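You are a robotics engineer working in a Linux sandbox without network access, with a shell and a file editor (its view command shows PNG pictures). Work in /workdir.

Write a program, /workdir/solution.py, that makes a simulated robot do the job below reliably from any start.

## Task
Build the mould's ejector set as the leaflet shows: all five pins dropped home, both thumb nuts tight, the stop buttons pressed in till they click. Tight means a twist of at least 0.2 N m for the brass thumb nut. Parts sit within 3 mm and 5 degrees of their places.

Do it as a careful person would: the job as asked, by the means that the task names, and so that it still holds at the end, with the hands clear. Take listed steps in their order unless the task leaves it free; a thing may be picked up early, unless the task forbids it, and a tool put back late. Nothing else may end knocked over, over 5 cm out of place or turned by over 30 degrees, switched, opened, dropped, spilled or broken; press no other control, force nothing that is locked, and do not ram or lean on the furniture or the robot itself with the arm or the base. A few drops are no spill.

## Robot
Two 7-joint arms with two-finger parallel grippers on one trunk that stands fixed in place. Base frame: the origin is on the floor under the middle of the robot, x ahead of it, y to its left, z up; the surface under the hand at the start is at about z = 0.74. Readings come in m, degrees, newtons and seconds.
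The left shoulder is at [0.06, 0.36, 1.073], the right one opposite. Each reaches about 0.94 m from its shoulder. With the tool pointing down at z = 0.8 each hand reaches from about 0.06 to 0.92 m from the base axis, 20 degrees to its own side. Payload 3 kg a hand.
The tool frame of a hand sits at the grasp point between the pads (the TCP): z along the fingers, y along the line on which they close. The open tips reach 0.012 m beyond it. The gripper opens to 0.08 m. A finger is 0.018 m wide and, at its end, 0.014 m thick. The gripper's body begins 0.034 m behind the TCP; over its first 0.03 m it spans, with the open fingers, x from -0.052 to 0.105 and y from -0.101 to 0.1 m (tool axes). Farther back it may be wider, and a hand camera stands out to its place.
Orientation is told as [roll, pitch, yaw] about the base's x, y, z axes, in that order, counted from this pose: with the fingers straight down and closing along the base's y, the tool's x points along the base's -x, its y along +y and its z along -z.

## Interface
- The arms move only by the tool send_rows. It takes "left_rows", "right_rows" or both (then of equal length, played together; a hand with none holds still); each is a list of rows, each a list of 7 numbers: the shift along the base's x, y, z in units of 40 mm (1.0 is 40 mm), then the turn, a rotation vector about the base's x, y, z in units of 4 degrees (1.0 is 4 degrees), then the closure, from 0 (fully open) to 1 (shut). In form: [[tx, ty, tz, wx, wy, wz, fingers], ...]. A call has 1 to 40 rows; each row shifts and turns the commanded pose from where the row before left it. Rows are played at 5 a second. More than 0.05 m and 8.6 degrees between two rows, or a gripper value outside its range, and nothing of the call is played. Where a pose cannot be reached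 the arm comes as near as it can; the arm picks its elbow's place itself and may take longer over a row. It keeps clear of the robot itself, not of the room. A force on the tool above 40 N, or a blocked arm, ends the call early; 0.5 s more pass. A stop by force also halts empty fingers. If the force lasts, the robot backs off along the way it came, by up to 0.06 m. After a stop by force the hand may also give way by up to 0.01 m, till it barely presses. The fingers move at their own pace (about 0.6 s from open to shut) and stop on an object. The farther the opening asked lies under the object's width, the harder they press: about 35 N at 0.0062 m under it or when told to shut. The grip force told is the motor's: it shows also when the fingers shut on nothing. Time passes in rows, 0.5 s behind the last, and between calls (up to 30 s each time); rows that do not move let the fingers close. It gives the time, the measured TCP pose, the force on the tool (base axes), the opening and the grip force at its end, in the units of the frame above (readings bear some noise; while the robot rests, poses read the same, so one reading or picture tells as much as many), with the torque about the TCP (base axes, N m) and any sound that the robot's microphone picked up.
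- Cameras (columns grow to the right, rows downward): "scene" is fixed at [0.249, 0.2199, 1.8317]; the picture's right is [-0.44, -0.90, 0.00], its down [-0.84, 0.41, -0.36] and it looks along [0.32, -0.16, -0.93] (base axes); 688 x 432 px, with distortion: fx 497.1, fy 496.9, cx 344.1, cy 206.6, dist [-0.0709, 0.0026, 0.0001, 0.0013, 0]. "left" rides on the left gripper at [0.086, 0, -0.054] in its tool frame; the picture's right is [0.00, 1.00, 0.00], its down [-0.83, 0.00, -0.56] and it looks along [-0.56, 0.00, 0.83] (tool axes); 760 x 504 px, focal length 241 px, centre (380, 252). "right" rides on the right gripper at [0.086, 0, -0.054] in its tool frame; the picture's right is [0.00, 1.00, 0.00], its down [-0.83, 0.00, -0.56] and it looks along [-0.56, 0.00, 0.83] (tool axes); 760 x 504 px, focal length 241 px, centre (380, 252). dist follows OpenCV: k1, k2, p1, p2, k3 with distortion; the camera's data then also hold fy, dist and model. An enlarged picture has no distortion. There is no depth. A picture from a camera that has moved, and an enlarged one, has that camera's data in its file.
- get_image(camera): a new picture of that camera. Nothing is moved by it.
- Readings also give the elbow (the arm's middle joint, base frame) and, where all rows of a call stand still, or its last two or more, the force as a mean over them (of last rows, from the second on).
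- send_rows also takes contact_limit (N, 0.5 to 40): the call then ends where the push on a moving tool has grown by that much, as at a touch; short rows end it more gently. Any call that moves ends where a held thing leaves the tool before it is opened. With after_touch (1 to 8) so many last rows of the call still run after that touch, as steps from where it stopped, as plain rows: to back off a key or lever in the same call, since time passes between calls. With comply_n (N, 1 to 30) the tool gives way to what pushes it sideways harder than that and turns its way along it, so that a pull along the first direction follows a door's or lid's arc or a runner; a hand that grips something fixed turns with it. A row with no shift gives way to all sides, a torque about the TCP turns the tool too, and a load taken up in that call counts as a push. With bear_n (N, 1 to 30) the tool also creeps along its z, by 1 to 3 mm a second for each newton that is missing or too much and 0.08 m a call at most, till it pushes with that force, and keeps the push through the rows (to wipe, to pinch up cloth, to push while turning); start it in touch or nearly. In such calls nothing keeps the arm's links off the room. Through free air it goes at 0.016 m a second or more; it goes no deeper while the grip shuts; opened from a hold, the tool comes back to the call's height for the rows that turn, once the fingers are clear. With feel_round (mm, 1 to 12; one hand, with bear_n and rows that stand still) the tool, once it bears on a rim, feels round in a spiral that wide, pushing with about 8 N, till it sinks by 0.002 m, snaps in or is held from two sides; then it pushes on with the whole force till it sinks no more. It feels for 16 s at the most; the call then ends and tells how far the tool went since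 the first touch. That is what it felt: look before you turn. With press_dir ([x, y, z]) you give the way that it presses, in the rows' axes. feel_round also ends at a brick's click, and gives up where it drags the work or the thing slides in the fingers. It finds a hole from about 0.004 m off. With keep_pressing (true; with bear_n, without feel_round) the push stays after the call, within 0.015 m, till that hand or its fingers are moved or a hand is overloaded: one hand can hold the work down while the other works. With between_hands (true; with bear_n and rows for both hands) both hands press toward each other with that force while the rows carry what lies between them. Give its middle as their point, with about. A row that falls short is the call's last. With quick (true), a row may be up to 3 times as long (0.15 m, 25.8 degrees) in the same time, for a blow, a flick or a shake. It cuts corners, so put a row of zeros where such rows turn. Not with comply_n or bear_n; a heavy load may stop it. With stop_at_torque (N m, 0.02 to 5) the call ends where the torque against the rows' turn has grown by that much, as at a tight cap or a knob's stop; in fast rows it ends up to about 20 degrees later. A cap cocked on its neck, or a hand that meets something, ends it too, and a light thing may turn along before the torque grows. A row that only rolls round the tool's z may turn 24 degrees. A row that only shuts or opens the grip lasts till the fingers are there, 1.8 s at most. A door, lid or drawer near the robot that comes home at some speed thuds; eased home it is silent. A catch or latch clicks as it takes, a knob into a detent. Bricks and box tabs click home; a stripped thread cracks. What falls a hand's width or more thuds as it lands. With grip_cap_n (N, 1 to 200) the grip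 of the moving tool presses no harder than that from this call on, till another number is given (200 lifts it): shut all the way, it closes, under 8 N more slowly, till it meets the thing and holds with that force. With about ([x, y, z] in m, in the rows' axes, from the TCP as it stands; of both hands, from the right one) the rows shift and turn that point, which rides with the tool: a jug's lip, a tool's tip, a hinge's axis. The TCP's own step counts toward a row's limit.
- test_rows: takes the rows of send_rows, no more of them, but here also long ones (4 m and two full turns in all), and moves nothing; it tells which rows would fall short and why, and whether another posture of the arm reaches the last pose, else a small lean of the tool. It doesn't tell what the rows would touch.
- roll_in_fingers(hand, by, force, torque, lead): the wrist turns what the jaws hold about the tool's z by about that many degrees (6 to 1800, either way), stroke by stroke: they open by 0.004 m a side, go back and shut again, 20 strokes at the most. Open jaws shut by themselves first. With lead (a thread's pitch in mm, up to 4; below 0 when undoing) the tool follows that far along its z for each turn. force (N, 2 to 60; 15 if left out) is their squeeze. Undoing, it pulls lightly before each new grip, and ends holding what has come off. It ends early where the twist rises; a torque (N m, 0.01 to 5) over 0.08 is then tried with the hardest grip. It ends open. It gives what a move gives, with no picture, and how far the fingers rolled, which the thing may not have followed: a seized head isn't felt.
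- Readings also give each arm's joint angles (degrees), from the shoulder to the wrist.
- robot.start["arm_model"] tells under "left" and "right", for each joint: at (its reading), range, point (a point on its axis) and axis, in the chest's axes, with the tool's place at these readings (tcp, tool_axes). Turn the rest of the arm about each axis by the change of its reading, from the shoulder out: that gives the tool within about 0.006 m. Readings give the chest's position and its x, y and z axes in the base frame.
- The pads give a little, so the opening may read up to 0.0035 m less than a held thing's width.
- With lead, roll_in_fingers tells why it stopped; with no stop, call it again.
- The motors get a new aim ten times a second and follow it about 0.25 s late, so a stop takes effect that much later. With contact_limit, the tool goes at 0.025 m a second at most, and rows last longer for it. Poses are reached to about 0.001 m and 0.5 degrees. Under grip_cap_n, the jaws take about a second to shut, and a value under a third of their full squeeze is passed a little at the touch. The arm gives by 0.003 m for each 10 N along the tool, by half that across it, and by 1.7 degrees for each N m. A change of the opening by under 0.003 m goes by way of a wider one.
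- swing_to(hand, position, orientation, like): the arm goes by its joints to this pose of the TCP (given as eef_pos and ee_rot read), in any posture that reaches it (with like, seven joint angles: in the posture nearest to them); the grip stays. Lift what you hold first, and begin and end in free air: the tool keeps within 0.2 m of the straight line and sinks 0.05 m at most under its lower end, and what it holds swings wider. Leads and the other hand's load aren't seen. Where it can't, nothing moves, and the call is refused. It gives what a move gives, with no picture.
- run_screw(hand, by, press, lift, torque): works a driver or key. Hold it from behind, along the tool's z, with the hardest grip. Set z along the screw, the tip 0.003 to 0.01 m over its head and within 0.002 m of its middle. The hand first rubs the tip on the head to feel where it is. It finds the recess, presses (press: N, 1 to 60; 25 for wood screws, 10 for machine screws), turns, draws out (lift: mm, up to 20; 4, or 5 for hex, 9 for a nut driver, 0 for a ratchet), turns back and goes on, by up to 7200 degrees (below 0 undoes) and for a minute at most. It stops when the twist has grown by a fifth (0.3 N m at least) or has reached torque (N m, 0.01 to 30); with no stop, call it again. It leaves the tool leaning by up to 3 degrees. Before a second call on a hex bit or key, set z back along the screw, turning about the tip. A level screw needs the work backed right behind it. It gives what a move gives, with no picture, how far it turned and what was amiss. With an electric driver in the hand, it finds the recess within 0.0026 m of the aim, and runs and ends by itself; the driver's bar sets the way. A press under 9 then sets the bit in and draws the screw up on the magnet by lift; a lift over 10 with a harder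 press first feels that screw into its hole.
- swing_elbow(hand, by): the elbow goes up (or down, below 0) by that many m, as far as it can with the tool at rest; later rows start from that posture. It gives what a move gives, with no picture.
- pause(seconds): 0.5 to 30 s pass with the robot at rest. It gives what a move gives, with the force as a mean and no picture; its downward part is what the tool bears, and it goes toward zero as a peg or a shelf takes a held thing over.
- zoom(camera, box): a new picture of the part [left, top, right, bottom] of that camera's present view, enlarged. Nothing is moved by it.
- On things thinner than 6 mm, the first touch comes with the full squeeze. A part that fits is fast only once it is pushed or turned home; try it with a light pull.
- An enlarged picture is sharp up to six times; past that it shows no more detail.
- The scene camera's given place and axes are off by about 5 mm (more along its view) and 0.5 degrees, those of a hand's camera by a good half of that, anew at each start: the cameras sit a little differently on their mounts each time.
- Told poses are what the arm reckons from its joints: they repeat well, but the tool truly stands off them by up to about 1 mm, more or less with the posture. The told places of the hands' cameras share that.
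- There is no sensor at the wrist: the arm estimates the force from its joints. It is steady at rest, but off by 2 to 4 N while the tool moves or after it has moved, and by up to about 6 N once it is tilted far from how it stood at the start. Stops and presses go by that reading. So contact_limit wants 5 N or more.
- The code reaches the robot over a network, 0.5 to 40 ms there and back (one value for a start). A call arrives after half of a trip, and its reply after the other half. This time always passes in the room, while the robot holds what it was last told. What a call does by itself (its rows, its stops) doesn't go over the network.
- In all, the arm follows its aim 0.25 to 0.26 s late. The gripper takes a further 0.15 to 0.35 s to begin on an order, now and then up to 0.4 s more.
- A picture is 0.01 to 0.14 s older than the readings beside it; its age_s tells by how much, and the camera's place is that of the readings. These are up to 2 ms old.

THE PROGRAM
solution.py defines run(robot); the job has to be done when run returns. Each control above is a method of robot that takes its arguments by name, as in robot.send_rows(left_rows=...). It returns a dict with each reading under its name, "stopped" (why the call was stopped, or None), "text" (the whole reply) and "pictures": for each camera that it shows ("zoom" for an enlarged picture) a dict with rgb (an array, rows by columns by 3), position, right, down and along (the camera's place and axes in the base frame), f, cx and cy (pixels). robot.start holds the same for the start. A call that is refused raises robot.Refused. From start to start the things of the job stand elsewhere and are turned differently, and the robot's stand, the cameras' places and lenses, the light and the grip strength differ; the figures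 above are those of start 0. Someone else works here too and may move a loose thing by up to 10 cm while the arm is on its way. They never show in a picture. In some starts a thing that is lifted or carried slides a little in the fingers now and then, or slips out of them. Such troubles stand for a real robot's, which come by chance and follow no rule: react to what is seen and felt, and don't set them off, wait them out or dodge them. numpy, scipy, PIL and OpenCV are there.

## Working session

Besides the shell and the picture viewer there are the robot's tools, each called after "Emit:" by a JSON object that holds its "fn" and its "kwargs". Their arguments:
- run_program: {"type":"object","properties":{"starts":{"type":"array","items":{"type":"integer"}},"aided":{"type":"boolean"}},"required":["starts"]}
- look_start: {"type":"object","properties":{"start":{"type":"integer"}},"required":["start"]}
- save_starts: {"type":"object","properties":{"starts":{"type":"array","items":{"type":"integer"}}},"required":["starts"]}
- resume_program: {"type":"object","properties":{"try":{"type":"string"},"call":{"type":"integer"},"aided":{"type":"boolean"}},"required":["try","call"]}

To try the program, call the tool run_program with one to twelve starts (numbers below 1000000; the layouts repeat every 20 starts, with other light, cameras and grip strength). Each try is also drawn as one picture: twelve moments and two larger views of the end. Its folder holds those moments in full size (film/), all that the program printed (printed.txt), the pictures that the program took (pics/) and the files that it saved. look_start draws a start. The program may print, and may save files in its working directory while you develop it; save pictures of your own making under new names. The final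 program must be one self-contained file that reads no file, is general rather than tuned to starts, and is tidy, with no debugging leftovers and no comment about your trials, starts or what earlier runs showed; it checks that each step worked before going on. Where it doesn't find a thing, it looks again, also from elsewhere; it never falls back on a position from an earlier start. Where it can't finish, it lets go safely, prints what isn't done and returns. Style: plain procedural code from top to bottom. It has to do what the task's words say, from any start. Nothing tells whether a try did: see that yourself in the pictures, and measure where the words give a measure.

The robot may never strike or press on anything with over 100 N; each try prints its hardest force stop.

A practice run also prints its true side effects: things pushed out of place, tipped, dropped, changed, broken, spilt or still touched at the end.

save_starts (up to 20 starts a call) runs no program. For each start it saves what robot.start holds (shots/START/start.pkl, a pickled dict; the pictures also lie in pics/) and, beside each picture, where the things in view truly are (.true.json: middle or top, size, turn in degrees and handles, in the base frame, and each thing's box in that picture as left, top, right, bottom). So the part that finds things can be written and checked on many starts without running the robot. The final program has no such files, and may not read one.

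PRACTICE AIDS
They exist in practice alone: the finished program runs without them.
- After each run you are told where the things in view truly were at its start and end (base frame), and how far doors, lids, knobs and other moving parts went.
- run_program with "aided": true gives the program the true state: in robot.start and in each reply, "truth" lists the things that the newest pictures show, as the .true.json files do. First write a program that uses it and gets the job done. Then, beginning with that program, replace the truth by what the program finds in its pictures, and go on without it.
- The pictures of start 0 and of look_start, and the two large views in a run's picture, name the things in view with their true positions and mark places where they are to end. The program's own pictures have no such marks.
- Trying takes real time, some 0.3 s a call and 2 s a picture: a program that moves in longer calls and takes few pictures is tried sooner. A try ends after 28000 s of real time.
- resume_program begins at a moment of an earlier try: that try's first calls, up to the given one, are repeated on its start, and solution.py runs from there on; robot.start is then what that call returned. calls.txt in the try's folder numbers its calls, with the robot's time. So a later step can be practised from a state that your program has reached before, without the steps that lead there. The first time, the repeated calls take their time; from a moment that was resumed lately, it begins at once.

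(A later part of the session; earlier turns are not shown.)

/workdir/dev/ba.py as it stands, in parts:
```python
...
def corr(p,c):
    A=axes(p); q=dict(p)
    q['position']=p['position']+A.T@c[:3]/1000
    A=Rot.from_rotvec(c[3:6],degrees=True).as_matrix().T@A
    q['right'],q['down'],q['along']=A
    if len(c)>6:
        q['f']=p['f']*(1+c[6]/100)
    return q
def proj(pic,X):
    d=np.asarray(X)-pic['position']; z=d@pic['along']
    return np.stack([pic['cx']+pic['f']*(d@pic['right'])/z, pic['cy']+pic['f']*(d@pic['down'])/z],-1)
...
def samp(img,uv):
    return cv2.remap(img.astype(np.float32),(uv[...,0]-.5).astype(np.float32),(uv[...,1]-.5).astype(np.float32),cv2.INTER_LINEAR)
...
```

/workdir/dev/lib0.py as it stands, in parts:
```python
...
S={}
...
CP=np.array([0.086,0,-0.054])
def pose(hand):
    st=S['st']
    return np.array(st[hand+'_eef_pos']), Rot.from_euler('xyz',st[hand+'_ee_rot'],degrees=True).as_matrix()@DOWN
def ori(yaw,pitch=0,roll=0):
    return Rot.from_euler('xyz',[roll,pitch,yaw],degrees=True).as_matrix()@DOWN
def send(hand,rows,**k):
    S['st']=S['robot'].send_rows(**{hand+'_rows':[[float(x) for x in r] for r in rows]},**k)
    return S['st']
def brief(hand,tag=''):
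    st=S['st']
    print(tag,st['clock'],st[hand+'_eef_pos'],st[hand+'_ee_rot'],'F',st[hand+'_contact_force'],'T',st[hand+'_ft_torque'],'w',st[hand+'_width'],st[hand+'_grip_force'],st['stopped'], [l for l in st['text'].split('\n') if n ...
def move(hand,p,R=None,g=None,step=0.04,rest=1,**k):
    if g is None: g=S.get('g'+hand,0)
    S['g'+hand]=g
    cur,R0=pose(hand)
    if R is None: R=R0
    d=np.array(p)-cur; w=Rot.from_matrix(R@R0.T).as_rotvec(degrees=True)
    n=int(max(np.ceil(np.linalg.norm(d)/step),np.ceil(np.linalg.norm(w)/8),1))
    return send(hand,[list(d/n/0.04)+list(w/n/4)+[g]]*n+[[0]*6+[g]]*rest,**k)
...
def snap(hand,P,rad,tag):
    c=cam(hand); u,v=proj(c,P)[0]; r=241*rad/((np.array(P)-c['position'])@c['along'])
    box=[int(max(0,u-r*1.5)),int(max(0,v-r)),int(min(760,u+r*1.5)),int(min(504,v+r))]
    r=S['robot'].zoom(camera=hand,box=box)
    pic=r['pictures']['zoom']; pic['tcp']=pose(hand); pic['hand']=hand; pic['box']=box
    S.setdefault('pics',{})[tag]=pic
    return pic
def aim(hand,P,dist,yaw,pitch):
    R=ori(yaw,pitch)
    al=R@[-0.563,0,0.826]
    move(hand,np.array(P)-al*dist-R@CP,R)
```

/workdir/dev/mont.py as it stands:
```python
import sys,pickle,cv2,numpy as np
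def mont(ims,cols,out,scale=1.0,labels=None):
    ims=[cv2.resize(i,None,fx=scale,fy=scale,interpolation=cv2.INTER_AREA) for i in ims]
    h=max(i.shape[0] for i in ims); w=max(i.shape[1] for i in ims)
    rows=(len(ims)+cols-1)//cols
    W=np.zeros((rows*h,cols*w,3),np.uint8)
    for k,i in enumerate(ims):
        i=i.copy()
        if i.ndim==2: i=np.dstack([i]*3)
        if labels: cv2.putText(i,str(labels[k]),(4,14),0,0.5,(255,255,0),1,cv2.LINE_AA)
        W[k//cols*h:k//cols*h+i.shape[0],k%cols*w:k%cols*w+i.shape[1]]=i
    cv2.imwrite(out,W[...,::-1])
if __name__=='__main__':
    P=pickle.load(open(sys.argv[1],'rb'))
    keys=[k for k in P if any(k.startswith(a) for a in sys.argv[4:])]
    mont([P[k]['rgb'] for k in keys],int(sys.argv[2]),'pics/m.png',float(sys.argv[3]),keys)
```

View /workdir/pics/m.png

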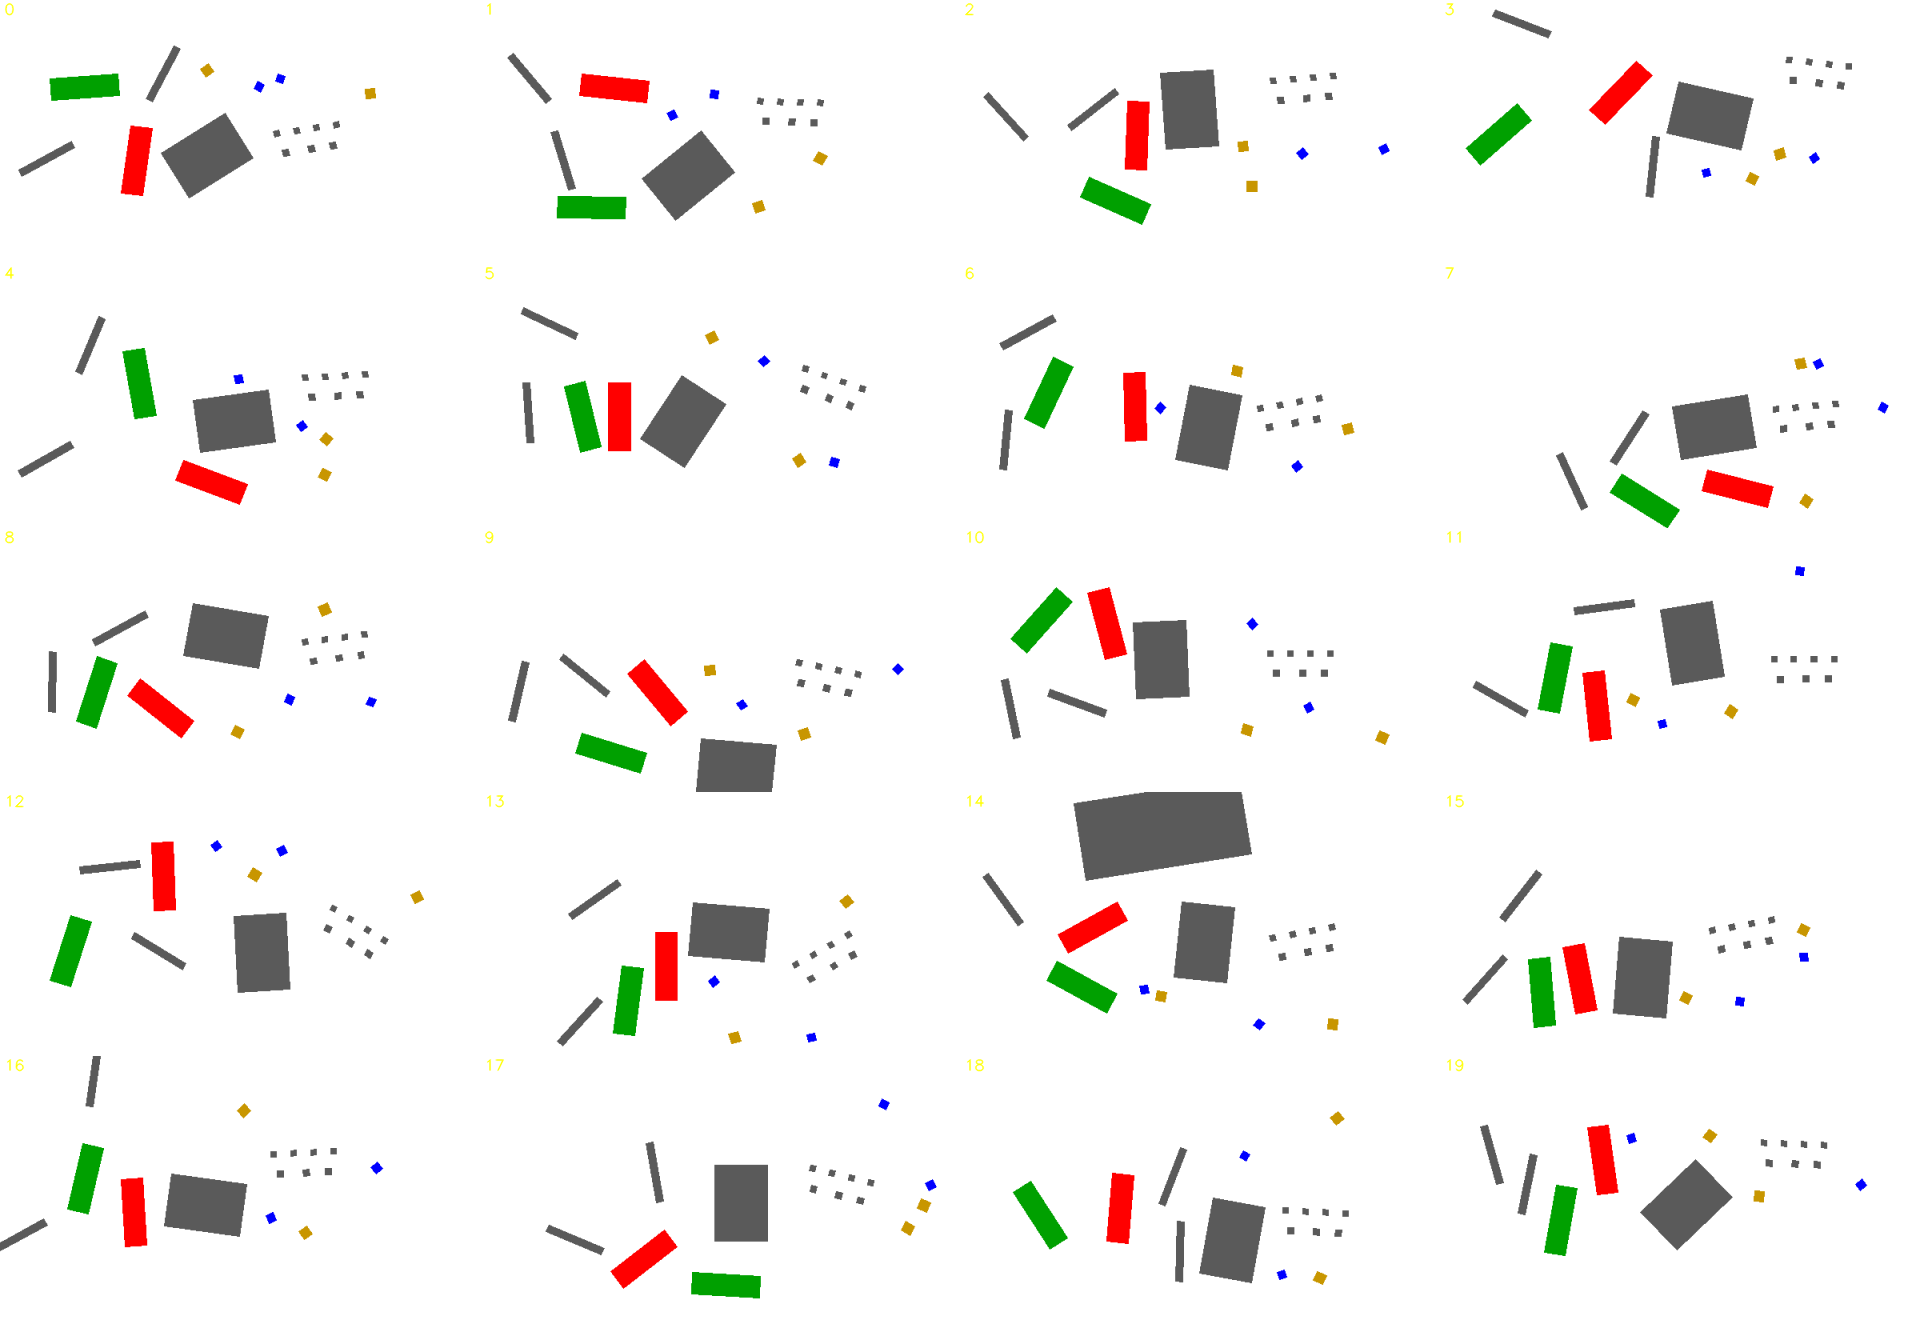

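```bash
cd /workdir; cat dev/lib0.py > solution.py; cat >> solution.py <<'EOF'
def run(robot):
    S['robot']=robot; S['st']=robot.start
    move('right',[0.5,-0.3,1.1])
    move('left',[0.5,0.2,1.05])
    # right camera looks along +y, level
    R=ori(90,-56)
    al=R@[-0.563,0,0.826]
    T=np.array([0.5,0.2,1.09])
    move('right',T-al*0.42-R@CP,R); brief('right')
    for i,(yaw,g) in enumerate([(0,0),(-90,0),(-90,1),(90,0.7),(-45,0)]):
        move('left',[0.5,0.2,1.05],ori(yaw),g=g,rest=5); brief('left')
        p=snap('right',T+[0,0,0.02],0.095,f'h{i}'); p['other']=pose('left')
        p=snap('right',[0.5,0.2,1.06],0.035,f'f{i}'); p['other']=pose('left')
    for g in (0,0.33,0.75,1):
        move('left',[0.5,0.2,1.05],ori(0),g=g,rest=5); brief('left')
        snap('left',[0.5,0.2,1.045],0.035,f'own{g}')
    pickle.dump(S['pics'],open('pics.pkl','wb'))
EOF
```

```text
(no output)
```

Emit:
{"fn": "run_program", "kwargs": {"starts": [0]}}

```text
start 0: the program ran to its end; ended at 32 s after 26 calls; force stops 0; side effects: none; picture: runs/004_start0/film.png
truly, at the start (base frame, m): mould core plate middle [0.511, 0.082, 0.803], turned 122.0 degrees; ejector pin middle [0.566, -0.092, 0.79], turned -81.0 degrees; ejector pin middle [0.573, -0.142, 0.79], turned -81.0 degrees; ejector pin middle [0.581, -0.191, 0.79], turned -81.0 degrees; ejector pin middle [0.588, -0.241, 0.79], turned -81.0 degrees; bronze sprue pin middle [0.518, -0.115, 0.79], turned -81.0 degrees; die spring middle [0.683, -0.048, 0.755], turned 60.0 degrees; spacer rail middle [0.503, 0.483, 0.771], turned -62.0 degrees; die spring middle [0.703, -0.101, 0.755], turned -18.0 degrees; spacer rail middle [0.715, 0.192, 0.771], turned -27.0 degrees; red retainer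 plate middle [0.498, 0.258, 0.757], turned -8.0 degrees; green back plate middle [0.682, 0.388, 0.746], turned 94.0 degrees; brass thumb nut middle [0.724, 0.082, 0.747], turned -55.0 degrees; black stop button middle [0.528, -0.179, 0.78], turned -81.0 degrees; brass thumb nut middle [0.666, -0.326, 0.747], turned -84.0 degrees; black stop button middle [0.536, -0.233, 0.78], turned -81.0 degrees
truly, at the end (base frame, m): mould core plate middle [0.511, 0.082, 0.803], turned 122.0 degrees; ejector pin middle [0.566, -0.092, 0.79], turned -81.0 degrees; ejector pin middle [0.573, -0.142, 0.79], turned -81.0 degrees; ejector pin middle [0.581, -0.191, 0.79], turned -81.0 degrees; ejector pin middle [0.588, -0.241, 0.79], turned -81.0 degrees; bronze sprue pin middle [0.518, -0.115, 0.79], turned -81.0 degrees; die spring middle [0.683, -0.048, 0.755], turned 60.0 degrees; spacer rail middle [0.503, 0.483, 0.771], turned -62.0 degrees; die spring middle [0.703, -0.101, 0.755], turned -18.0 degrees; spacer rail middle [0.715, 0.192, 0.771], turned -27.0 degrees; red retainer plate middle [0.498, 0.258, 0.757], turned -8.0 degrees; green back plate middle [0.682, 0.388, 0.746], turned 94.0 degrees; brass thumb nut middle [0.724, 0.082, 0.747], turned -55.0 degrees; black stop button middle [0.528, -0.179, 0.78], turned -81.0 degrees; brass thumb nut middle [0.666, -0.326, 0.747], turned -84.0 degrees; black stop button middle [0.536, -0.233, 0.78], turned -81.0 degrees
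 5.8 [0.5005, -0.127, 1.1286] [-0.6, -56.1, 90.6] F [-1.2, -1.1, 1.3] T [-0.13, -0.19, -0.4] w 0.0799 0.1 None []
 7.5 [0.5, 0.2, 1.0499] [0.0, 0.0, 0.0] F [0.8, -2.2, 1.9] T [0.2, 0.12, 0.14] w 0.0799 0.0 None []
 11.5 [0.5001, 0.2, 1.05] [-0.1, 0.1, -90.0] F [0.8, -1.0, 2.2] T [0.0, 0.12, -0.16] w 0.0799 0.2 None []
 13.2 [0.5001, 0.2, 1.05] [-0.1, 0.1, -90.0] F [0.8, -0.9, 2.6] T [-0.01, 0.17, -0.15] w 0.0 23.9 None []
 19.4 [0.5003, 0.2001, 1.0499] [0.3, -0.5, 89.9] F [-0.1, -2.1, 3.4] T [0.02, 0.0, -0.11] w 0.0241 0.1 None []
 24.3 [0.5004, 0.2002, 1.0503] [-0.1, 0.2, -44.7] F [-0.3, -2.0, 2.1] T [0.3, -0.06, -0.03] w 0.0799 0.1 None []
 27.1 [0.4991, 0.1999, 1.05] [-0.1, 0.2, -0.2] F [-2.2, 0.1, 1.8] T [-0.2, -0.31, -0.01] w 0.0799 0.0 None []
 28.8 [0.5002, 0.2, 1.0501] [0.3, 0.0, -0.2] F [1.6, 1.2, 2.6] T [-0.16, 0.25, 0.07] w 0.054 0.1 None []
 30.6 [0.4997, 0.2003, 1.05] [-0.1, -0.1, 0.1] F [-1.4, -1.5, 1.9] T [0.07, -0.09, 0.04] w 0.0202 0.1 None []
 32.3 [0.4997, 0.2004, 1.05] [-0.1, -0.2, 0.1] F [-1.7, -1.6, 2.0] T [0.14, -0.16, 0.08] w 0.0 27.4 None []
```

```bash
cd /workdir; cat > dev/hand.py <<'EOF'
import sys; sys.path.insert(0,'dev')
from ba import *
P=pickle.load(open('runs/004_start0/pics.pkl','rb'))
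x,_=pickle.load(open('dev/calR.pkl','rb'))
ims=[]
for k,ax,hx,z0,z1,res,gr in (('h0',0,0.14,-0.19,0.02,0.0004,10),('h1',1,0.14,-0.19,0.02,0.0004,10),('f1',1,0.07,-0.06,0.02,0.0002,5),('f2',1,0.07,-0.06,0.02,0.0002,5),('f0',0,0.07,-0.06,0.02,0.0002,5),('f3',1,0.07,-0.06,0.02,0.0002,5)):
    p=corr(P[k],x[:6]); t,R=P[k]['other']
    a=np.arange(-hx,hx,res); z=np.arange(z0,z1,res)
    X=t+a[None,:,None]*R[:,ax]+z[:,None,None]*R[:,2]
    im=samp(p['rgb'],proj(p,X)); im=(255*(im/255)**0.7).astype(np.uint8)
    for u in range(-140,141,gr):
        for v in range(-190,21,gr):
            cv2.circle(im,(int(round((u/1000+hx)/res)),int(round((v/1000-z0)/res))),1 if (u%50==0 or v%50==0) else 0,(255,0,0) if u and v else (0,255,0),-1)
    ims.append(im)
mont(ims,2,'pics/m.png')
mont([(255*(P[k]['rgb']/255)**0.7).astype(np.uint8) for k in P if k.startswith('own')],2,'pics/m2.png',0.7)
EOF
python3 dev/hand.py
```

```text
(no output)
```

View /workdir/pics/m.png

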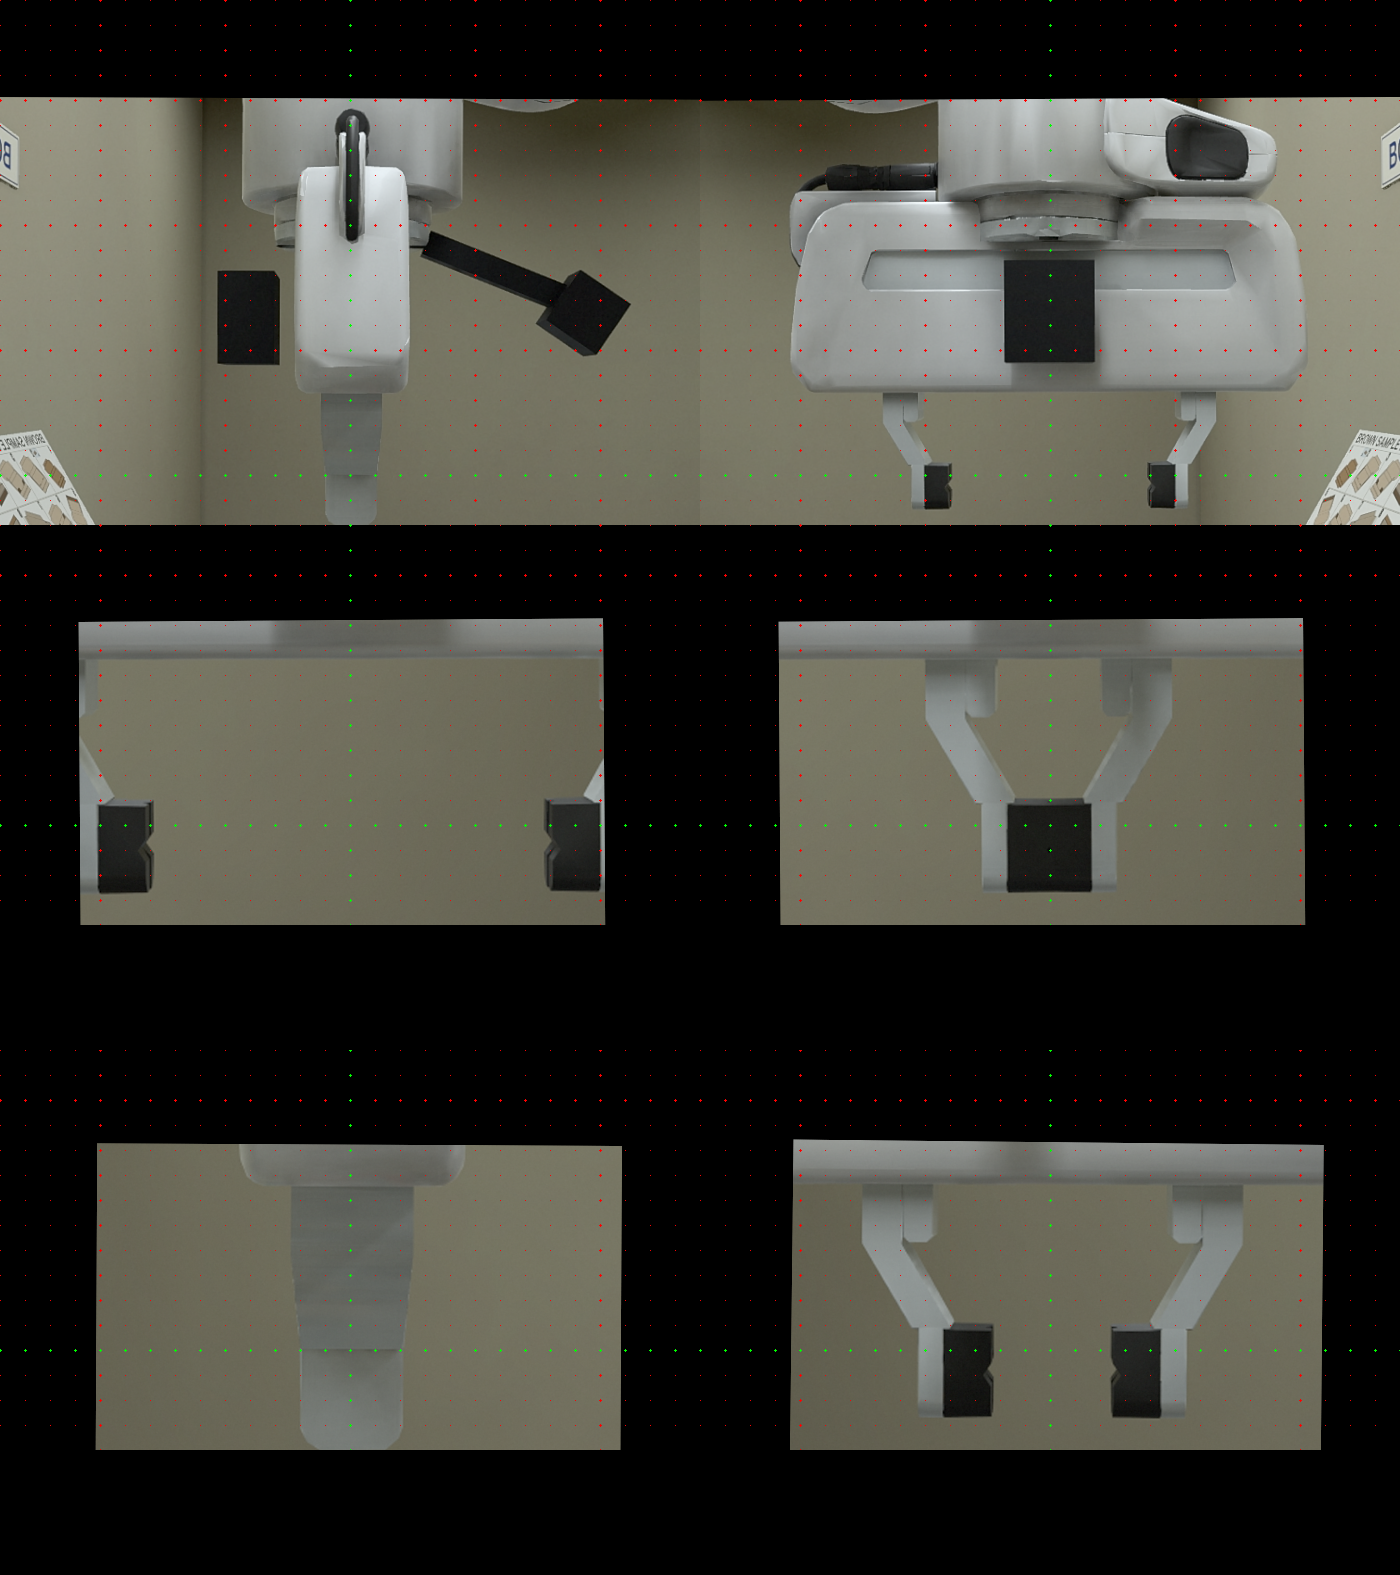

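```bash
cd /workdir; cat > dev/lib1.py <<'EOF'
from scipy.optimize import least_squares
np.set_printoptions(precision=2,suppress=True,linewidth=150)
CAL={'right':np.array([0.55,-0.07,-0.79,0.23,0.16,0.25]),'left':np.array([-2.3,0.3,0,0,-0.2,0.08])}
def axes(p):
    A=np.array([p['right'],p['down'],p['along']]); u,s,v=np.linalg.svd(A); return u@v
def corr(p,c):
    A=axes(p); q=dict(p)
    q['position']=p['position']+A.T@c[:3]/1000
    q['right'],q['down'],q['along']=Rot.from_rotvec(c[3:6],degrees=True).as_matrix().T@A
    return q
def pj(pic,X):
    d=np.asarray(X)-pic['position']; z=d@pic['along']
    return np.stack([pic['cx']+pic['f']*(d@pic['right'])/z, pic['cy']+pic['f']*(d@pic['down'])/z],-1)
def samp(img,uv):
    return cv2.remap(img.astype(np.float32),(uv[...,0]-.5).astype(np.float32),(uv[...,1]-.5).astype(np.float32),cv2.INTER_LINEAR)
def circ(pic,c,r,sign=1,ch=None,w=0.0025):
    img=pic['rgb'].astype(np.float32); img=img.mean(2) if ch is None else img[...,ch]
    a=np.linspace(0,2*np.pi,48,endpoint=False); e=np.c_[np.cos(a),np.sin(a),0*a]
    c=np.array(c,float)
    for it in range(4):
        rs=r+np.linspace(-w,w,61)
        pr=samp(img,pj(pic,c+e[:,None]*rs[None,:,None]))
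        g=sign*np.gradient(cv2.GaussianBlur(pr,(0,0),2,sigmaY=0.01),axis=1)
        k=g.argmax(1); pts=c+e*rs[k][:,None]
        s=least_squares(lambda q:(np.hypot(*(pts[:,:2]-q[:2]).T)-r)*1000,[c[0],c[1]],loss='cauchy',f_scale=0.2)
        c[:2]=s.x[:2]; w=max(w*0.6,0.001)
    return c,np.median(abs(s.fun))
def settle(hand,p,R,tip=np.zeros(3)):
    for i in range(4):
        c,R0=pose(hand)
        e=(np.array(p)+R@tip)-(c+R0@tip)
        if np.linalg.norm(e)<0.0003: break
        move(hand,c+e,R0)
    print('settle',i,e*1000)
def grip(hand,w,**k):
    g=float(np.clip(1-w/0.08,0,1)); S['g'+hand]=g
    send(hand,[[0]*6+[g]],**k); send(hand,[[0]*6+[g]]*3); brief(hand,'grip')
def up(hand,z):
    p,R=pose(hand); move(hand,[p[0],p[1],z],R,step=0.02)
def down(hand,z,lim=8,step=0.004):
    p,R=pose(hand); move(hand,[p[0],p[1],z],R,step=step,contact_limit=lim); brief(hand,'down %.4f'%z)
def look(hand,P,rad,tag): return corr(snap(hand,P,rad,tag),CAL[hand])
def held(hand,tag,z=0.01,rad=0.03):
    p,R=pose(hand); return look(hand,p+R@[0,0,z],rad,tag)
CORE=np.array([0.51146,0.08266,0.8128]); CY=122.15
def core(x,y,z=0): return CORE+Rot.from_euler('z',CY,degrees=True).apply([x,y,z])/1000
def pick(hand,p,yaw,z,w0,tag,hz=0.93,**k):
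    R=ori(yaw); up(hand,max(hz,pose(hand)[0][2])); move(hand,[p[0],p[1],hz],R,g=1-w0/0.08)
    move(hand,[p[0],p[1],z+0.03],R); settle(hand,[p[0],p[1],z+0.03],R); down(hand,z); grip(hand,0,**k)
    up(hand,hz); brief(hand,'lifted')
def dump(): pickle.dump(S['pics'],open('pics.pkl','wb'))
EOF
cat dev/lib0.py dev/lib1.py > solution.py; cat >> solution.py <<'EOF'
def run(robot):
    S['robot']=robot; S['st']=robot.start
    move('left',[0.45,0.5,1.05])
    h='right'
    for i,(p,x) in enumerate((([0.683,-0.048],-70),([0.703,-0.101],70))):
        pick(h,np.array(p)+0.0005,10,0.766,0.04,'s',grip_cap_n=20); held(h,f'sp{i}')
        R=ori(32); t=core(x,0,54+2+25)
        move(h,t+[0,0,0.02],R); move(h,t,R); settle(h,t,R); held(h,f'sph{i}',0.02,0.04)
        down(h,0.836); grip(h,0.035); up(h,0.93)
    aim(h,core(0,0),0.27,32,20); look(h,core(0,0),0.1,'aftersprings')
    move(h,[0.5,-0.3,1.05],ori(0))
    h='left'
    pick(h,[0.4977,0.2573],-98.4,0.768,0.076,'r',grip_cap_n=200); robot.pause(seconds=1); held(h,'redheld',0.012,0.07)
    R=ori(CY-90); t=core(0,0,54+3+28)
    move(h,t+[0,0,0.03],R); move(h,t,R); settle(h,t,R); held(h,'redhover',0.012,0.07)
    down(h,0.866); grip(h,0.072); up(h,0.96)
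    aim(h,core(0,0,40),0.25,32,20); look(h,core(0,0,40),0.09,'afterred')
    move(h,[0.45,0.5,1.05],ori(0))
    dump()
EOF
```

```text
(no output)
```

Emit:
{"fn": "run_program", "kwargs": {"starts": [0]}}

```text
start 0: the program ran to its end; ended at 102 s after 74 calls; force stops 0; side effects: none; picture: runs/005_start0/film.png
truly, at the start (base frame, m): mould core plate middle [0.511, 0.082, 0.803], turned 122.0 degrees; ejector pin middle [0.566, -0.092, 0.79], turned -81.0 degrees; ejector pin middle [0.573, -0.142, 0.79], turned -81.0 degrees; ejector pin middle [0.581, -0.191, 0.79], turned -81.0 degrees; ejector pin middle [0.588, -0.241, 0.79], turned -81.0 degrees; bronze sprue pin middle [0.518, -0.115, 0.79], turned -81.0 degrees; die spring middle [0.683, -0.048, 0.755], turned 60.0 degrees; spacer rail middle [0.503, 0.483, 0.771], turned -62.0 degrees; die spring middle [0.703, -0.101, 0.755], turned -18.0 degrees; spacer rail middle [0.715, 0.192, 0.771], turned -27.0 degrees; red retainer plate middle [0.498, 0.258, 0.757], turned -8.0 degrees; green back plate middle [0.682, 0.388, 0.746], turned 94.0 degrees; brass thumb nut middle [0.724, 0.082, 0.747], turned -55.0 degrees; black stop button middle [0.528, -0.179, 0.78], turned -81.0 degrees; brass thumb nut middle [0.666, -0.326, 0.747], turned -84.0 degrees; black stop button middle [0.536, -0.233, 0.78], turned -81.0 degrees
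truly, at the end (base frame, m): mould core plate middle [0.511, 0.082, 0.803], turned 122.0 degrees; ejector pin middle [0.566, -0.092, 0.79], turned -81.0 degrees; ejector pin middle [0.573, -0.142, 0.79], turned -81.0 degrees; ejector pin middle [0.581, -0.191, 0.79], turned -81.0 degrees; ejector pin middle [0.588, -0.241, 0.79], turned -81.0 degrees; bronze sprue pin middle [0.518, -0.115, 0.79], turned -81.0 degrees; die spring middle [0.548, 0.023, 0.828], turned 83.0 degrees; spacer rail middle [0.503, 0.483, 0.771], turned -62.0 degrees; die spring middle [0.474, 0.142, 0.828], turned 9.0 degrees; spacer rail middle [0.715, 0.192, 0.771], turned -27.0 degrees; red retainer plate middle [0.511, 0.083, 0.86], turned 122.0 degrees; green back plate middle [0.682, 0.388, 0.746], turned 94.0 degrees; brass thumb nut middle [0.724, 0.082, 0.747], turned -55.0 degrees; black stop button middle [0.528, -0.179, 0.78], turned -81.0 degrees; brass thumb nut middle [0.666, -0.326, 0.747], turned -84.0 degrees; black stop button middle [0.536, -0.233, 0.78], turned -81.0 degrees
n 0.8360 28.1 [0.5486, 0.0237, 0.8391] [0.0, 0.1, 32.0] F [0.4, -0.7, 1.4] T [-0.01, -0.06, -0.24] w 0.0194 20.9 stopped in row 16 (right hand): the force on the tool changed by as much as was asked; the commanded pose now lies on the row's line, as far along as the tool got ["stopped in row 16 (right hand): the force on the tool changed by as much as was asked; the commanded pose now lies on the row's line, as far along as the tool got"]
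grip 30.3 [0.5486, 0.0237, 0.8391] [0.0, 0.1, 31.9] F [0.6, -0.8, 1.2] T [-0.06, -0.05, -0.25] w 0.0346 0.0 None []
settle 3 [-0.4  0.7 -0.2]
down 0.7660 42.3 [0.7029, -0.1, 0.7663] [0.2, 0.0, 10.0] F [0.8, -0.3, 0.3] T [-0.11, -0.14, -0.24] w 0.0396 0.1 None []
grip 45.3 [0.7029, -0.1, 0.7663] [0.2, 0.0, 10.0] F [0.7, -0.4, 0.3] T [-0.13, -0.14, -0.22] w 0.0187 17.0 None []
lifted 47.8 [0.7029, -0.0997, 0.9301] [0.2, -0.1, 10.1] F [0.5, 0.1, -0.1] T [-0.03, -0.1, -0.18] w 0.0187 17.9 None []
settle 1 [ 0.21  0.13 -0.  ]
down 0.8360 56.0 [0.4741, 0.1422, 0.8393] [0.0, 0.0, 32.0] F [0.4, 0.1, 1.6] T [-0.11, -0.14, -0.07] w 0.0184 20.0 stopped in row 16 (right hand): the force on the tool changed by as much as was asked; the commanded pose now lies on the row's line, as far along as the tool got ["stopped in row 16 (right hand): the force on the tool changed by as much as was asked; the commanded pose now lies on the row's line, as far along as the tool got"]
grip 58.4 [0.4741, 0.1422, 0.8393] [0.0, 0.0, 32.0] F [0.4, 0.0, 1.4] T [-0.14, -0.15, -0.08] w 0.0353 0.2 None []
settle 3 [ 0.2  0.4 -0.9]
down 0.7680 75.9 [0.4979, 0.2574, 0.7678] [0.1, 0.0, -98.3] F [2.2, -1.9, 2.2] T [0.13, 0.29, -0.18] w 0.076 0.0 None []
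grip 78.7 [0.4978, 0.2574, 0.7678] [0.2, 0.0, -98.3] F [-1.2, -0.8, 2.0] T [0.12, -0.25, -0.09] w 0.0598 34.6 None []
lifted 81.2 [0.4978, 0.2577, 0.9301] [0.1, 0.0, -98.3] F [1.2, -0.3, -0.9] T [0.0, 0.19, -0.09] w 0.0598 35.0 None []
settle 3 [-0.44  0.26 -0.7 ]
down 0.8660 93.8 [0.5114, 0.0825, 0.8705] [0.2, 0.0, 32.2] F [-0.5, -0.5, 0.5] T [0.07, 0.03, -0.09] w 0.0598 35.0 stopped in row 9 (left hand): the force on the tool changed by as much as was asked; the commanded pose now lies on the row's line, as far along as the tool got ["stopped in row 9 (left hand): the force on the tool changed by as much as was asked; the commanded pose now lies on the row's line, as far along as the tool got"]
grip 96.0 [0.5115, 0.0824, 0.8704] [0.2, 0.0, 32.2] F [-0.2, -0.5, 2.4] T [-0.01, -0.04, -0.03] w 0.0716 0.0 None []
```

```bash
cd /workdir; python3 dev/mont.py runs/005_start0/pics.pkl 3 0.7 sp0 sph0 afters red afterr
```

```text
(no output)
```

View /workdir/pics/m.png

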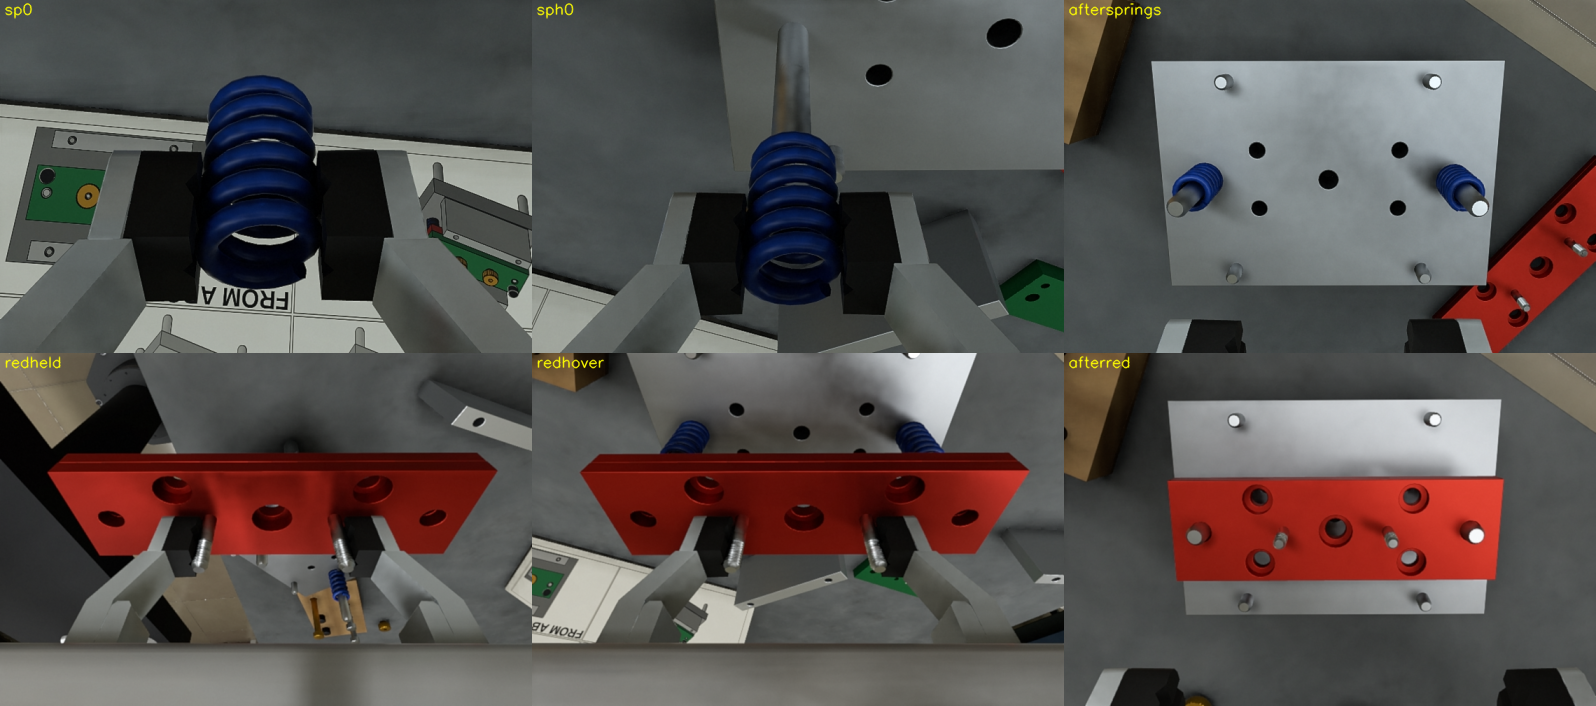

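```bash
cd /workdir; sed -i "s/st\['stopped'\], \[l for/[l for/" dev/lib0.py; sed -i "s/CORE=np.array(\[0.51146,0.08266,0.8128\])/CORE=np.array([0.51146,0.08266,0.8131])/" dev/lib1.py; cat dev/lib0.py dev/lib1.py > solution.py; cat >> solution.py <<'EOF'
def run(robot):
    S['robot']=robot; S['st']=robot.start
    h='right'
    pins=[([0.518,-0.115],0,0,0),([0.566,-0.092],40,17,1),([0.573,-0.142],-40,17,1),([0.581,-0.191],40,-17,1),([0.588,-0.241],-40,-17,1)]
    K=[0.555,-0.17,0.82]
    aim(h,K,0.25,0,25); pic=look(h,K,0.08,'rack')
    for i,(p,x,y,e) in enumerate(pins):
        c,er=circ(pic,[p[0],p[1],0.834],0.007 if e else 0.008,-1); print(c,er)
        pick(h,c,9,0.823,0.026,'p',hz=0.96,grip_cap_n=200); held(h,f'pin{i}',0.04,0.04)
        R=ori(CY-90 if e else CY-180); t=core(x,y,42+3+77)
        move(h,t+[0,0,0.027],R); move(h,t,R); settle(h,t,R,np.array([0,0,0.077])); held(h,f'pinh{i}',0.077,0.022)
        down(h,0.872); grip(h,0.022); up(h,0.93)
    aim(h,core(0,0,40),0.22,32,20); look(h,core(0,0,40),0.07,'afterpins')
    move(h,[0.5,-0.3,1.05],ori(0))
    h='left'
    pick(h,[0.682,0.3875],-86.3,0.755,0.076,'g',grip_cap_n=200); robot.pause(seconds=1); held(h,'greenheld',0.012,0.07)
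    R=ori(CY-180); t=core(0,0,65+3+15)
    move(h,t+[0,0,0.03],R); move(h,t,R); settle(h,t,R); held(h,'greenhover',0.012,0.07)
    down(h,0.866); grip(h,0.072); up(h,0.96)
    aim(h,core(0,0,52),0.25,32,20); look(h,core(0,0,52),0.09,'aftergreen')
    move(h,[0.45,0.5,1.05],ori(0))
    dump()
EOF
```

```text
(no output)
```

Emit:
{"fn": "resume_program", "kwargs": {"try": "runs/005_start0", "call": 74}}

```text
start 0: the program ran to its end; ended at 283 s after 138 calls; force stops 1, the hardest at 40 N; side effects: none; picture: runs/006_start0/film.png
truly, at the start (base frame, m): mould core plate middle [0.511, 0.082, 0.803], turned 122.0 degrees; ejector pin middle [0.566, -0.092, 0.79], turned -81.0 degrees; ejector pin middle [0.573, -0.142, 0.79], turned -81.0 degrees; ejector pin middle [0.581, -0.191, 0.79], turned -81.0 degrees; ejector pin middle [0.588, -0.241, 0.79], turned -81.0 degrees; bronze sprue pin middle [0.518, -0.115, 0.79], turned -81.0 degrees; die spring middle [0.683, -0.048, 0.755], turned 60.0 degrees; spacer rail middle [0.503, 0.483, 0.771], turned -62.0 degrees; die spring middle [0.703, -0.101, 0.755], turned -18.0 degrees; spacer rail middle [0.715, 0.192, 0.771], turned -27.0 degrees; red retainer plate middle [0.498, 0.258, 0.757], turned -8.0 degrees; green back plate middle [0.682, 0.388, 0.746], turned 94.0 degrees; brass thumb nut middle [0.724, 0.082, 0.747], turned -55.0 degrees; black stop button middle [0.528, -0.179, 0.78], turned -81.0 degrees; brass thumb nut middle [0.666, -0.326, 0.747], turned -84.0 degrees; black stop button middle [0.536, -0.233, 0.78], turned -81.0 degrees
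truly, at the end (base frame, m): mould core plate middle [0.511, 0.082, 0.803], turned 122.0 degrees; ejector pin middle [0.475, 0.107, 0.811], turned -59.0 degrees; ejector pin middle [0.495, 0.151, 0.859], turned 32.0 degrees; ejector pin middle [0.504, 0.125, 0.811], turned -42.0 degrees; ejector pin middle [0.547, 0.057, 0.811], turned -67.0 degrees; bronze sprue pin middle [0.511, 0.082, 0.811], turned -150.0 degrees; die spring middle [0.548, 0.023, 0.828], turned 83.0 degrees; spacer rail middle [0.503, 0.483, 0.771], turned -62.0 degrees; die spring middle [0.474, 0.142, 0.828], turned 9.0 degrees; spacer rail middle [0.715, 0.192, 0.771], turned -27.0 degrees; red retainer plate middle [0.511, 0.082, 0.86], turned 122.0 degrees; green back plate middle [0.511, 0.082, 0.865], turned 122.0 degrees; brass thumb nut middle [0.724, 0.082, 0.747], turned -55.0 degrees; black stop button middle [0.528, -0.179, 0.78], turned -81.0 degrees; brass thumb nut middle [0.666, -0.326, 0.747], turned -84.0 degrees; black stop button middle [0.536, -0.233, 0.78], turned -81.0 degrees
00.6 [0.5811, -0.1909, 0.9602] [0.0, 0.4, 9.0] F [1.6, 0.8, -0.4] T [-0.12, -0.04, -0.14] w 0.0126 35.4 ['stops so far: 1, the hardest at 40 N']
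settle 3 [-0.   -0.28  0.6 ]
down 0.8720 210.2 [0.5057, 0.1255, 0.9086] [-0.3, -0.1, 32.1] F [1.4, 0.3, 0.4] T [0.0, -0.08, -0.19] w 0.0126 35.0 ['stops so far: 1, the hardest at 40 N', "stopped in row 10 (right hand): the force on the tool changed by as much as was asked; the commanded pose now lies on the row's line, as far along as the tool got"]
grip 212.5 [0.5057, 0.1255, 0.9084] [-0.3, -0.1, 32.1] F [0.8, 0.1, 1.0] T [-0.02, -0.1, -0.18] w 0.0216 0.1 ['stops so far: 1, the hardest at 40 N']
[ 0.59 -0.24  0.83] 0.23330356417622333
settle 3 [ 0.58 -0.11  0.  ]
down 0.8230 224.9 [0.5893, -0.2401, 0.8239] [-0.1, -0.1, 8.9] F [0.6, -0.4, 0.2] T [-0.02, -0.06, -0.26] w 0.0256 0.1 ['stops so far: 1, the hardest at 40 N']
grip 227.1 [0.5893, -0.24, 0.8238] [-0.1, -0.1, 9.2] F [0.6, -0.3, 0.5] T [-0.01, -0.04, -0.32] w 0.0072 35.0 ['stops so far: 1, the hardest at 40 N']
lifted 229.2 [0.589, -0.2404, 0.96] [-0.2, -0.1, 9.2] F [0.7, -0.3, -1.6] T [-0.01, -0.15, -0.14] w 0.0072 35.4 ['stops so far: 1, the hardest at 40 N']
settle 3 [-0.59  0.61 -0.6 ]
down 0.8720 240.1 [0.5471, 0.0584, 0.8725] [-0.3, -0.2, 32.2] F [2.2, 0.2, -0.3] T [0.04, 0.05, -0.08] w 0.0072 35.2 ['stops so far: 1, the hardest at 40 N']
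grip 242.3 [0.5471, 0.0584, 0.8725] [-0.3, -0.2, 32.2] F [1.1, -0.3, 0.7] T [0.06, 0.08, -0.13] w 0.0223 0.1 ['stops so far: 1, the hardest at 40 N']
settle 1 [-0.1 -0.1  0.2]
down 0.7550 256.9 [0.6821, 0.3876, 0.7548] [0.1, -0.2, -86.2] F [1.0, 1.3, 4.4] T [-0.24, 0.29, -0.06] w 0.0756 0.1 ['stops so far: 1, the hardest at 40 N']
grip 259.6 [0.6821, 0.3874, 0.7548] [0.0, 0.1, -86.2] F [-1.7, 0.3, 1.9] T [-0.29, 0.09, -0.1] w 0.0536 35.1 ['stops so far: 1, the hardest at 40 N']
lifted 262.1 [0.6815, 0.3875, 0.9306] [0.0, 0.2, -86.2] F [-1.2, 0.3, -1.0] T [-0.05, 0.0, -0.19] w 0.0536 34.5 ['stops so far: 1, the hardest at 40 N']
settle 3 [-0.54 -0.24  0.4 ]
down 0.8660 273.0 [0.5113, 0.0819, 0.8768] [0.2, 0.4, -57.6] F [0.1, -1.6, 0.9] T [0.15, 0.08, -0.05] w 0.0536 34.9 ['stops so far: 1, the hardest at 40 N', "stopped in row 8 (left hand): the force on the tool changed by as much as was asked; the commanded pose now lies on the row's line, as far along as the tool got"]
grip 275.2 [0.5105, 0.0828, 0.8765] [-0.2, 0.1, -57.6] F [1.4, -1.8, 1.2] T [0.1, 0.02, 0.04] w 0.0716 0.2 ['stops so far: 1, the hardest at 40 N']
```

```bash
cd /workdir; cut -c1-230 runs/006_start0/printed.txt | sed "s/\['stops so far.*40 N'//" | head -32; python3 dev/mont.py runs/006_start0/pics.pkl 4 0.62 pin after rack greenh
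```

```text
[ 0.52 -0.11  0.83] 0.2841803647038086
settle 1 [-0.19 -0.14  0.  ]
down 0.8230 111.4 [0.5181, -0.1145, 0.8225] [0.1, 0.2, 9.1] F [0.8, -0.8, -0.1] T [-0.02, -0.14, -0.19] w 0.0259 0.1 []
grip 113.7 [0.5181, -0.1145, 0.8223] [0.1, 0.2, 9.1] F [0.9, -0.6, -0.2] T [0.01, -0.15, -0.21] w 0.0094 34.9 []
lifted 115.8 [0.5174, -0.1148, 0.9607] [0.1, 0.2, 9.0] F [1.7, 0.3, -0.5] T [-0.14, -0.03, -0.4] w 0.0094 34.5 []
settle 1 [ 0.06  0.27 -0.1 ]
down 0.8720 124.1 [0.5108, 0.0833, 0.8713] [-0.1, -0.4, -58.4] F [-0.5, 0.2, -0.3] T [-0.06, -0.24, -0.16] w 0.0094 34.7 []
grip 126.7 [0.5108, 0.0833, 0.8713] [-0.1, -0.4, -58.4] F [-0.4, 0.3, 0.4] T [-0.01, -0.22, -0.15] w 0.0223 0.0 []
[ 0.57 -0.09  0.83] 0.2893789260148888
settle 3 [0.17 0.92 0.  ]
down 0.8230 138.9 [0.5667, -0.0923, 0.8231] [-0.2, 0.3, 8.8] F [0.5, 0.3, 0.7] T [-0.02, -0.09, -0.26] w 0.0263 0.0 []
grip 141.2 [0.5667, -0.0923, 0.823] [-0.2, 0.3, 8.8] F [0.2, 0.6, 0.7] T [-0.04, -0.1, -0.21] w 0.0072 34.9 []
lifted 143.3 [0.566, -0.092, 0.9598] [-0.2, 0.2, 8.8] F [1.0, 0.5, -0.7] T [0.01, -0.1, -0.06] w 0.0072 35.1 []
settle 3 [ 0.11 -0.04 -0.4 ]
down 0.8720 153.8 [0.4759, 0.1078, 0.8724] [-0.2, -0.2, 32.3] F [0.7, -0.6, -0.7] T [-0.02, 0.05, -0.05] w 0.0072 35.0 []
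grip 156.0 [0.4759, 0.1078, 0.8724] [-0.2, -0.2, 32.2] F [0.7, -0.7, -0.3] T [-0.03, 0.0, -0.07] w 0.0223 0.1 []
[ 0.57 -0.14  0.83] 0.3261774267872236
settle 3 [-0.12  0.41  0.2 ]
down 0.8230 167.9 [0.5734, -0.1409, 0.8225] [0.1, 0.0, 9.1] F [1.6, -0.9, 0.7] T [0.01, 0.19, -0.1] w 0.0263 0.0 []
grip 170.1 [0.5734, -0.1411, 0.8225] [-0.1, 0.1, 8.6] F [1.8, -1.7, 1.1] T [-0.05, 0.14, -0.13] w 0.0072 34.9 []
lifted 172.2 [0.5733, -0.141, 0.9598] [0.0, 0.0, 8.5] F [1.3, 0.1, -0.3] T [0.12, 0.0, -0.15] w 0.0072 34.9 []
settle 3 [ 0.61 -0.54 -0.1 ]
down 0.8720 182.5 [0.5185, 0.0395, 0.8722] [0.1, -0.1, 32.1] F [0.4, -0.4, 0.1] T [0.03, 0.02, -0.14] w 0.0072 35.2 []
grip 184.7 [0.5157, 0.0429, 0.8722] [0.1, -0.1, 32.4] F [-3.3, 5.7, -0.4] T [0.05, -0.01, -0.21] w 0.0209 0.1 []
[ 0.58 -0.19  0.83] 0.3166581381606648
settle 3 [-0.54  0.1  -0.3 ]
down 0.8230 196.2 [0.5821, -0.1899, 0.8321] [0.0, 0.4, 9.0] F [0.4, 0.1, 0.8] T [-0.04, -0.09, -0.08] w 0.0259 0.6 , "stopped in row 8 (right hand): the force on the tool changed by as much a
grip 198.5 [0.5812, -0.1906, 0.8321] [0.0, 0.4, 9.0] F [1.1, 0.3, -0.3] T [-0.15, -0.05, -0.12] w 0.0126 35.1 ]
lifted 200.6 [0.5811, -0.1909, 0.9602] [0.0, 0.4, 9.0] F [1.6, 0.8, -0.4] T [-0.12, -0.04, -0.14] w 0.0126 35.4 ]
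settle 3 [-0.   -0.28  0.6 ]
down 0.8720 210.2 [0.5057, 0.1255, 0.9086] [-0.3, -0.1, 32.1] F [1.4, 0.3, 0.4] T [0.0, -0.08, -0.19] w 0.0126 35.0 , "stopped in row 10 (right hand): the force on the tool changed by as much
grip 212.5 [0.5057, 0.1255, 0.9084] [-0.3, -0.1, 32.1] F [0.8, 0.1, 1.0] T [-0.02, -0.1, -0.18] w 0.0216 0.1 ]
```

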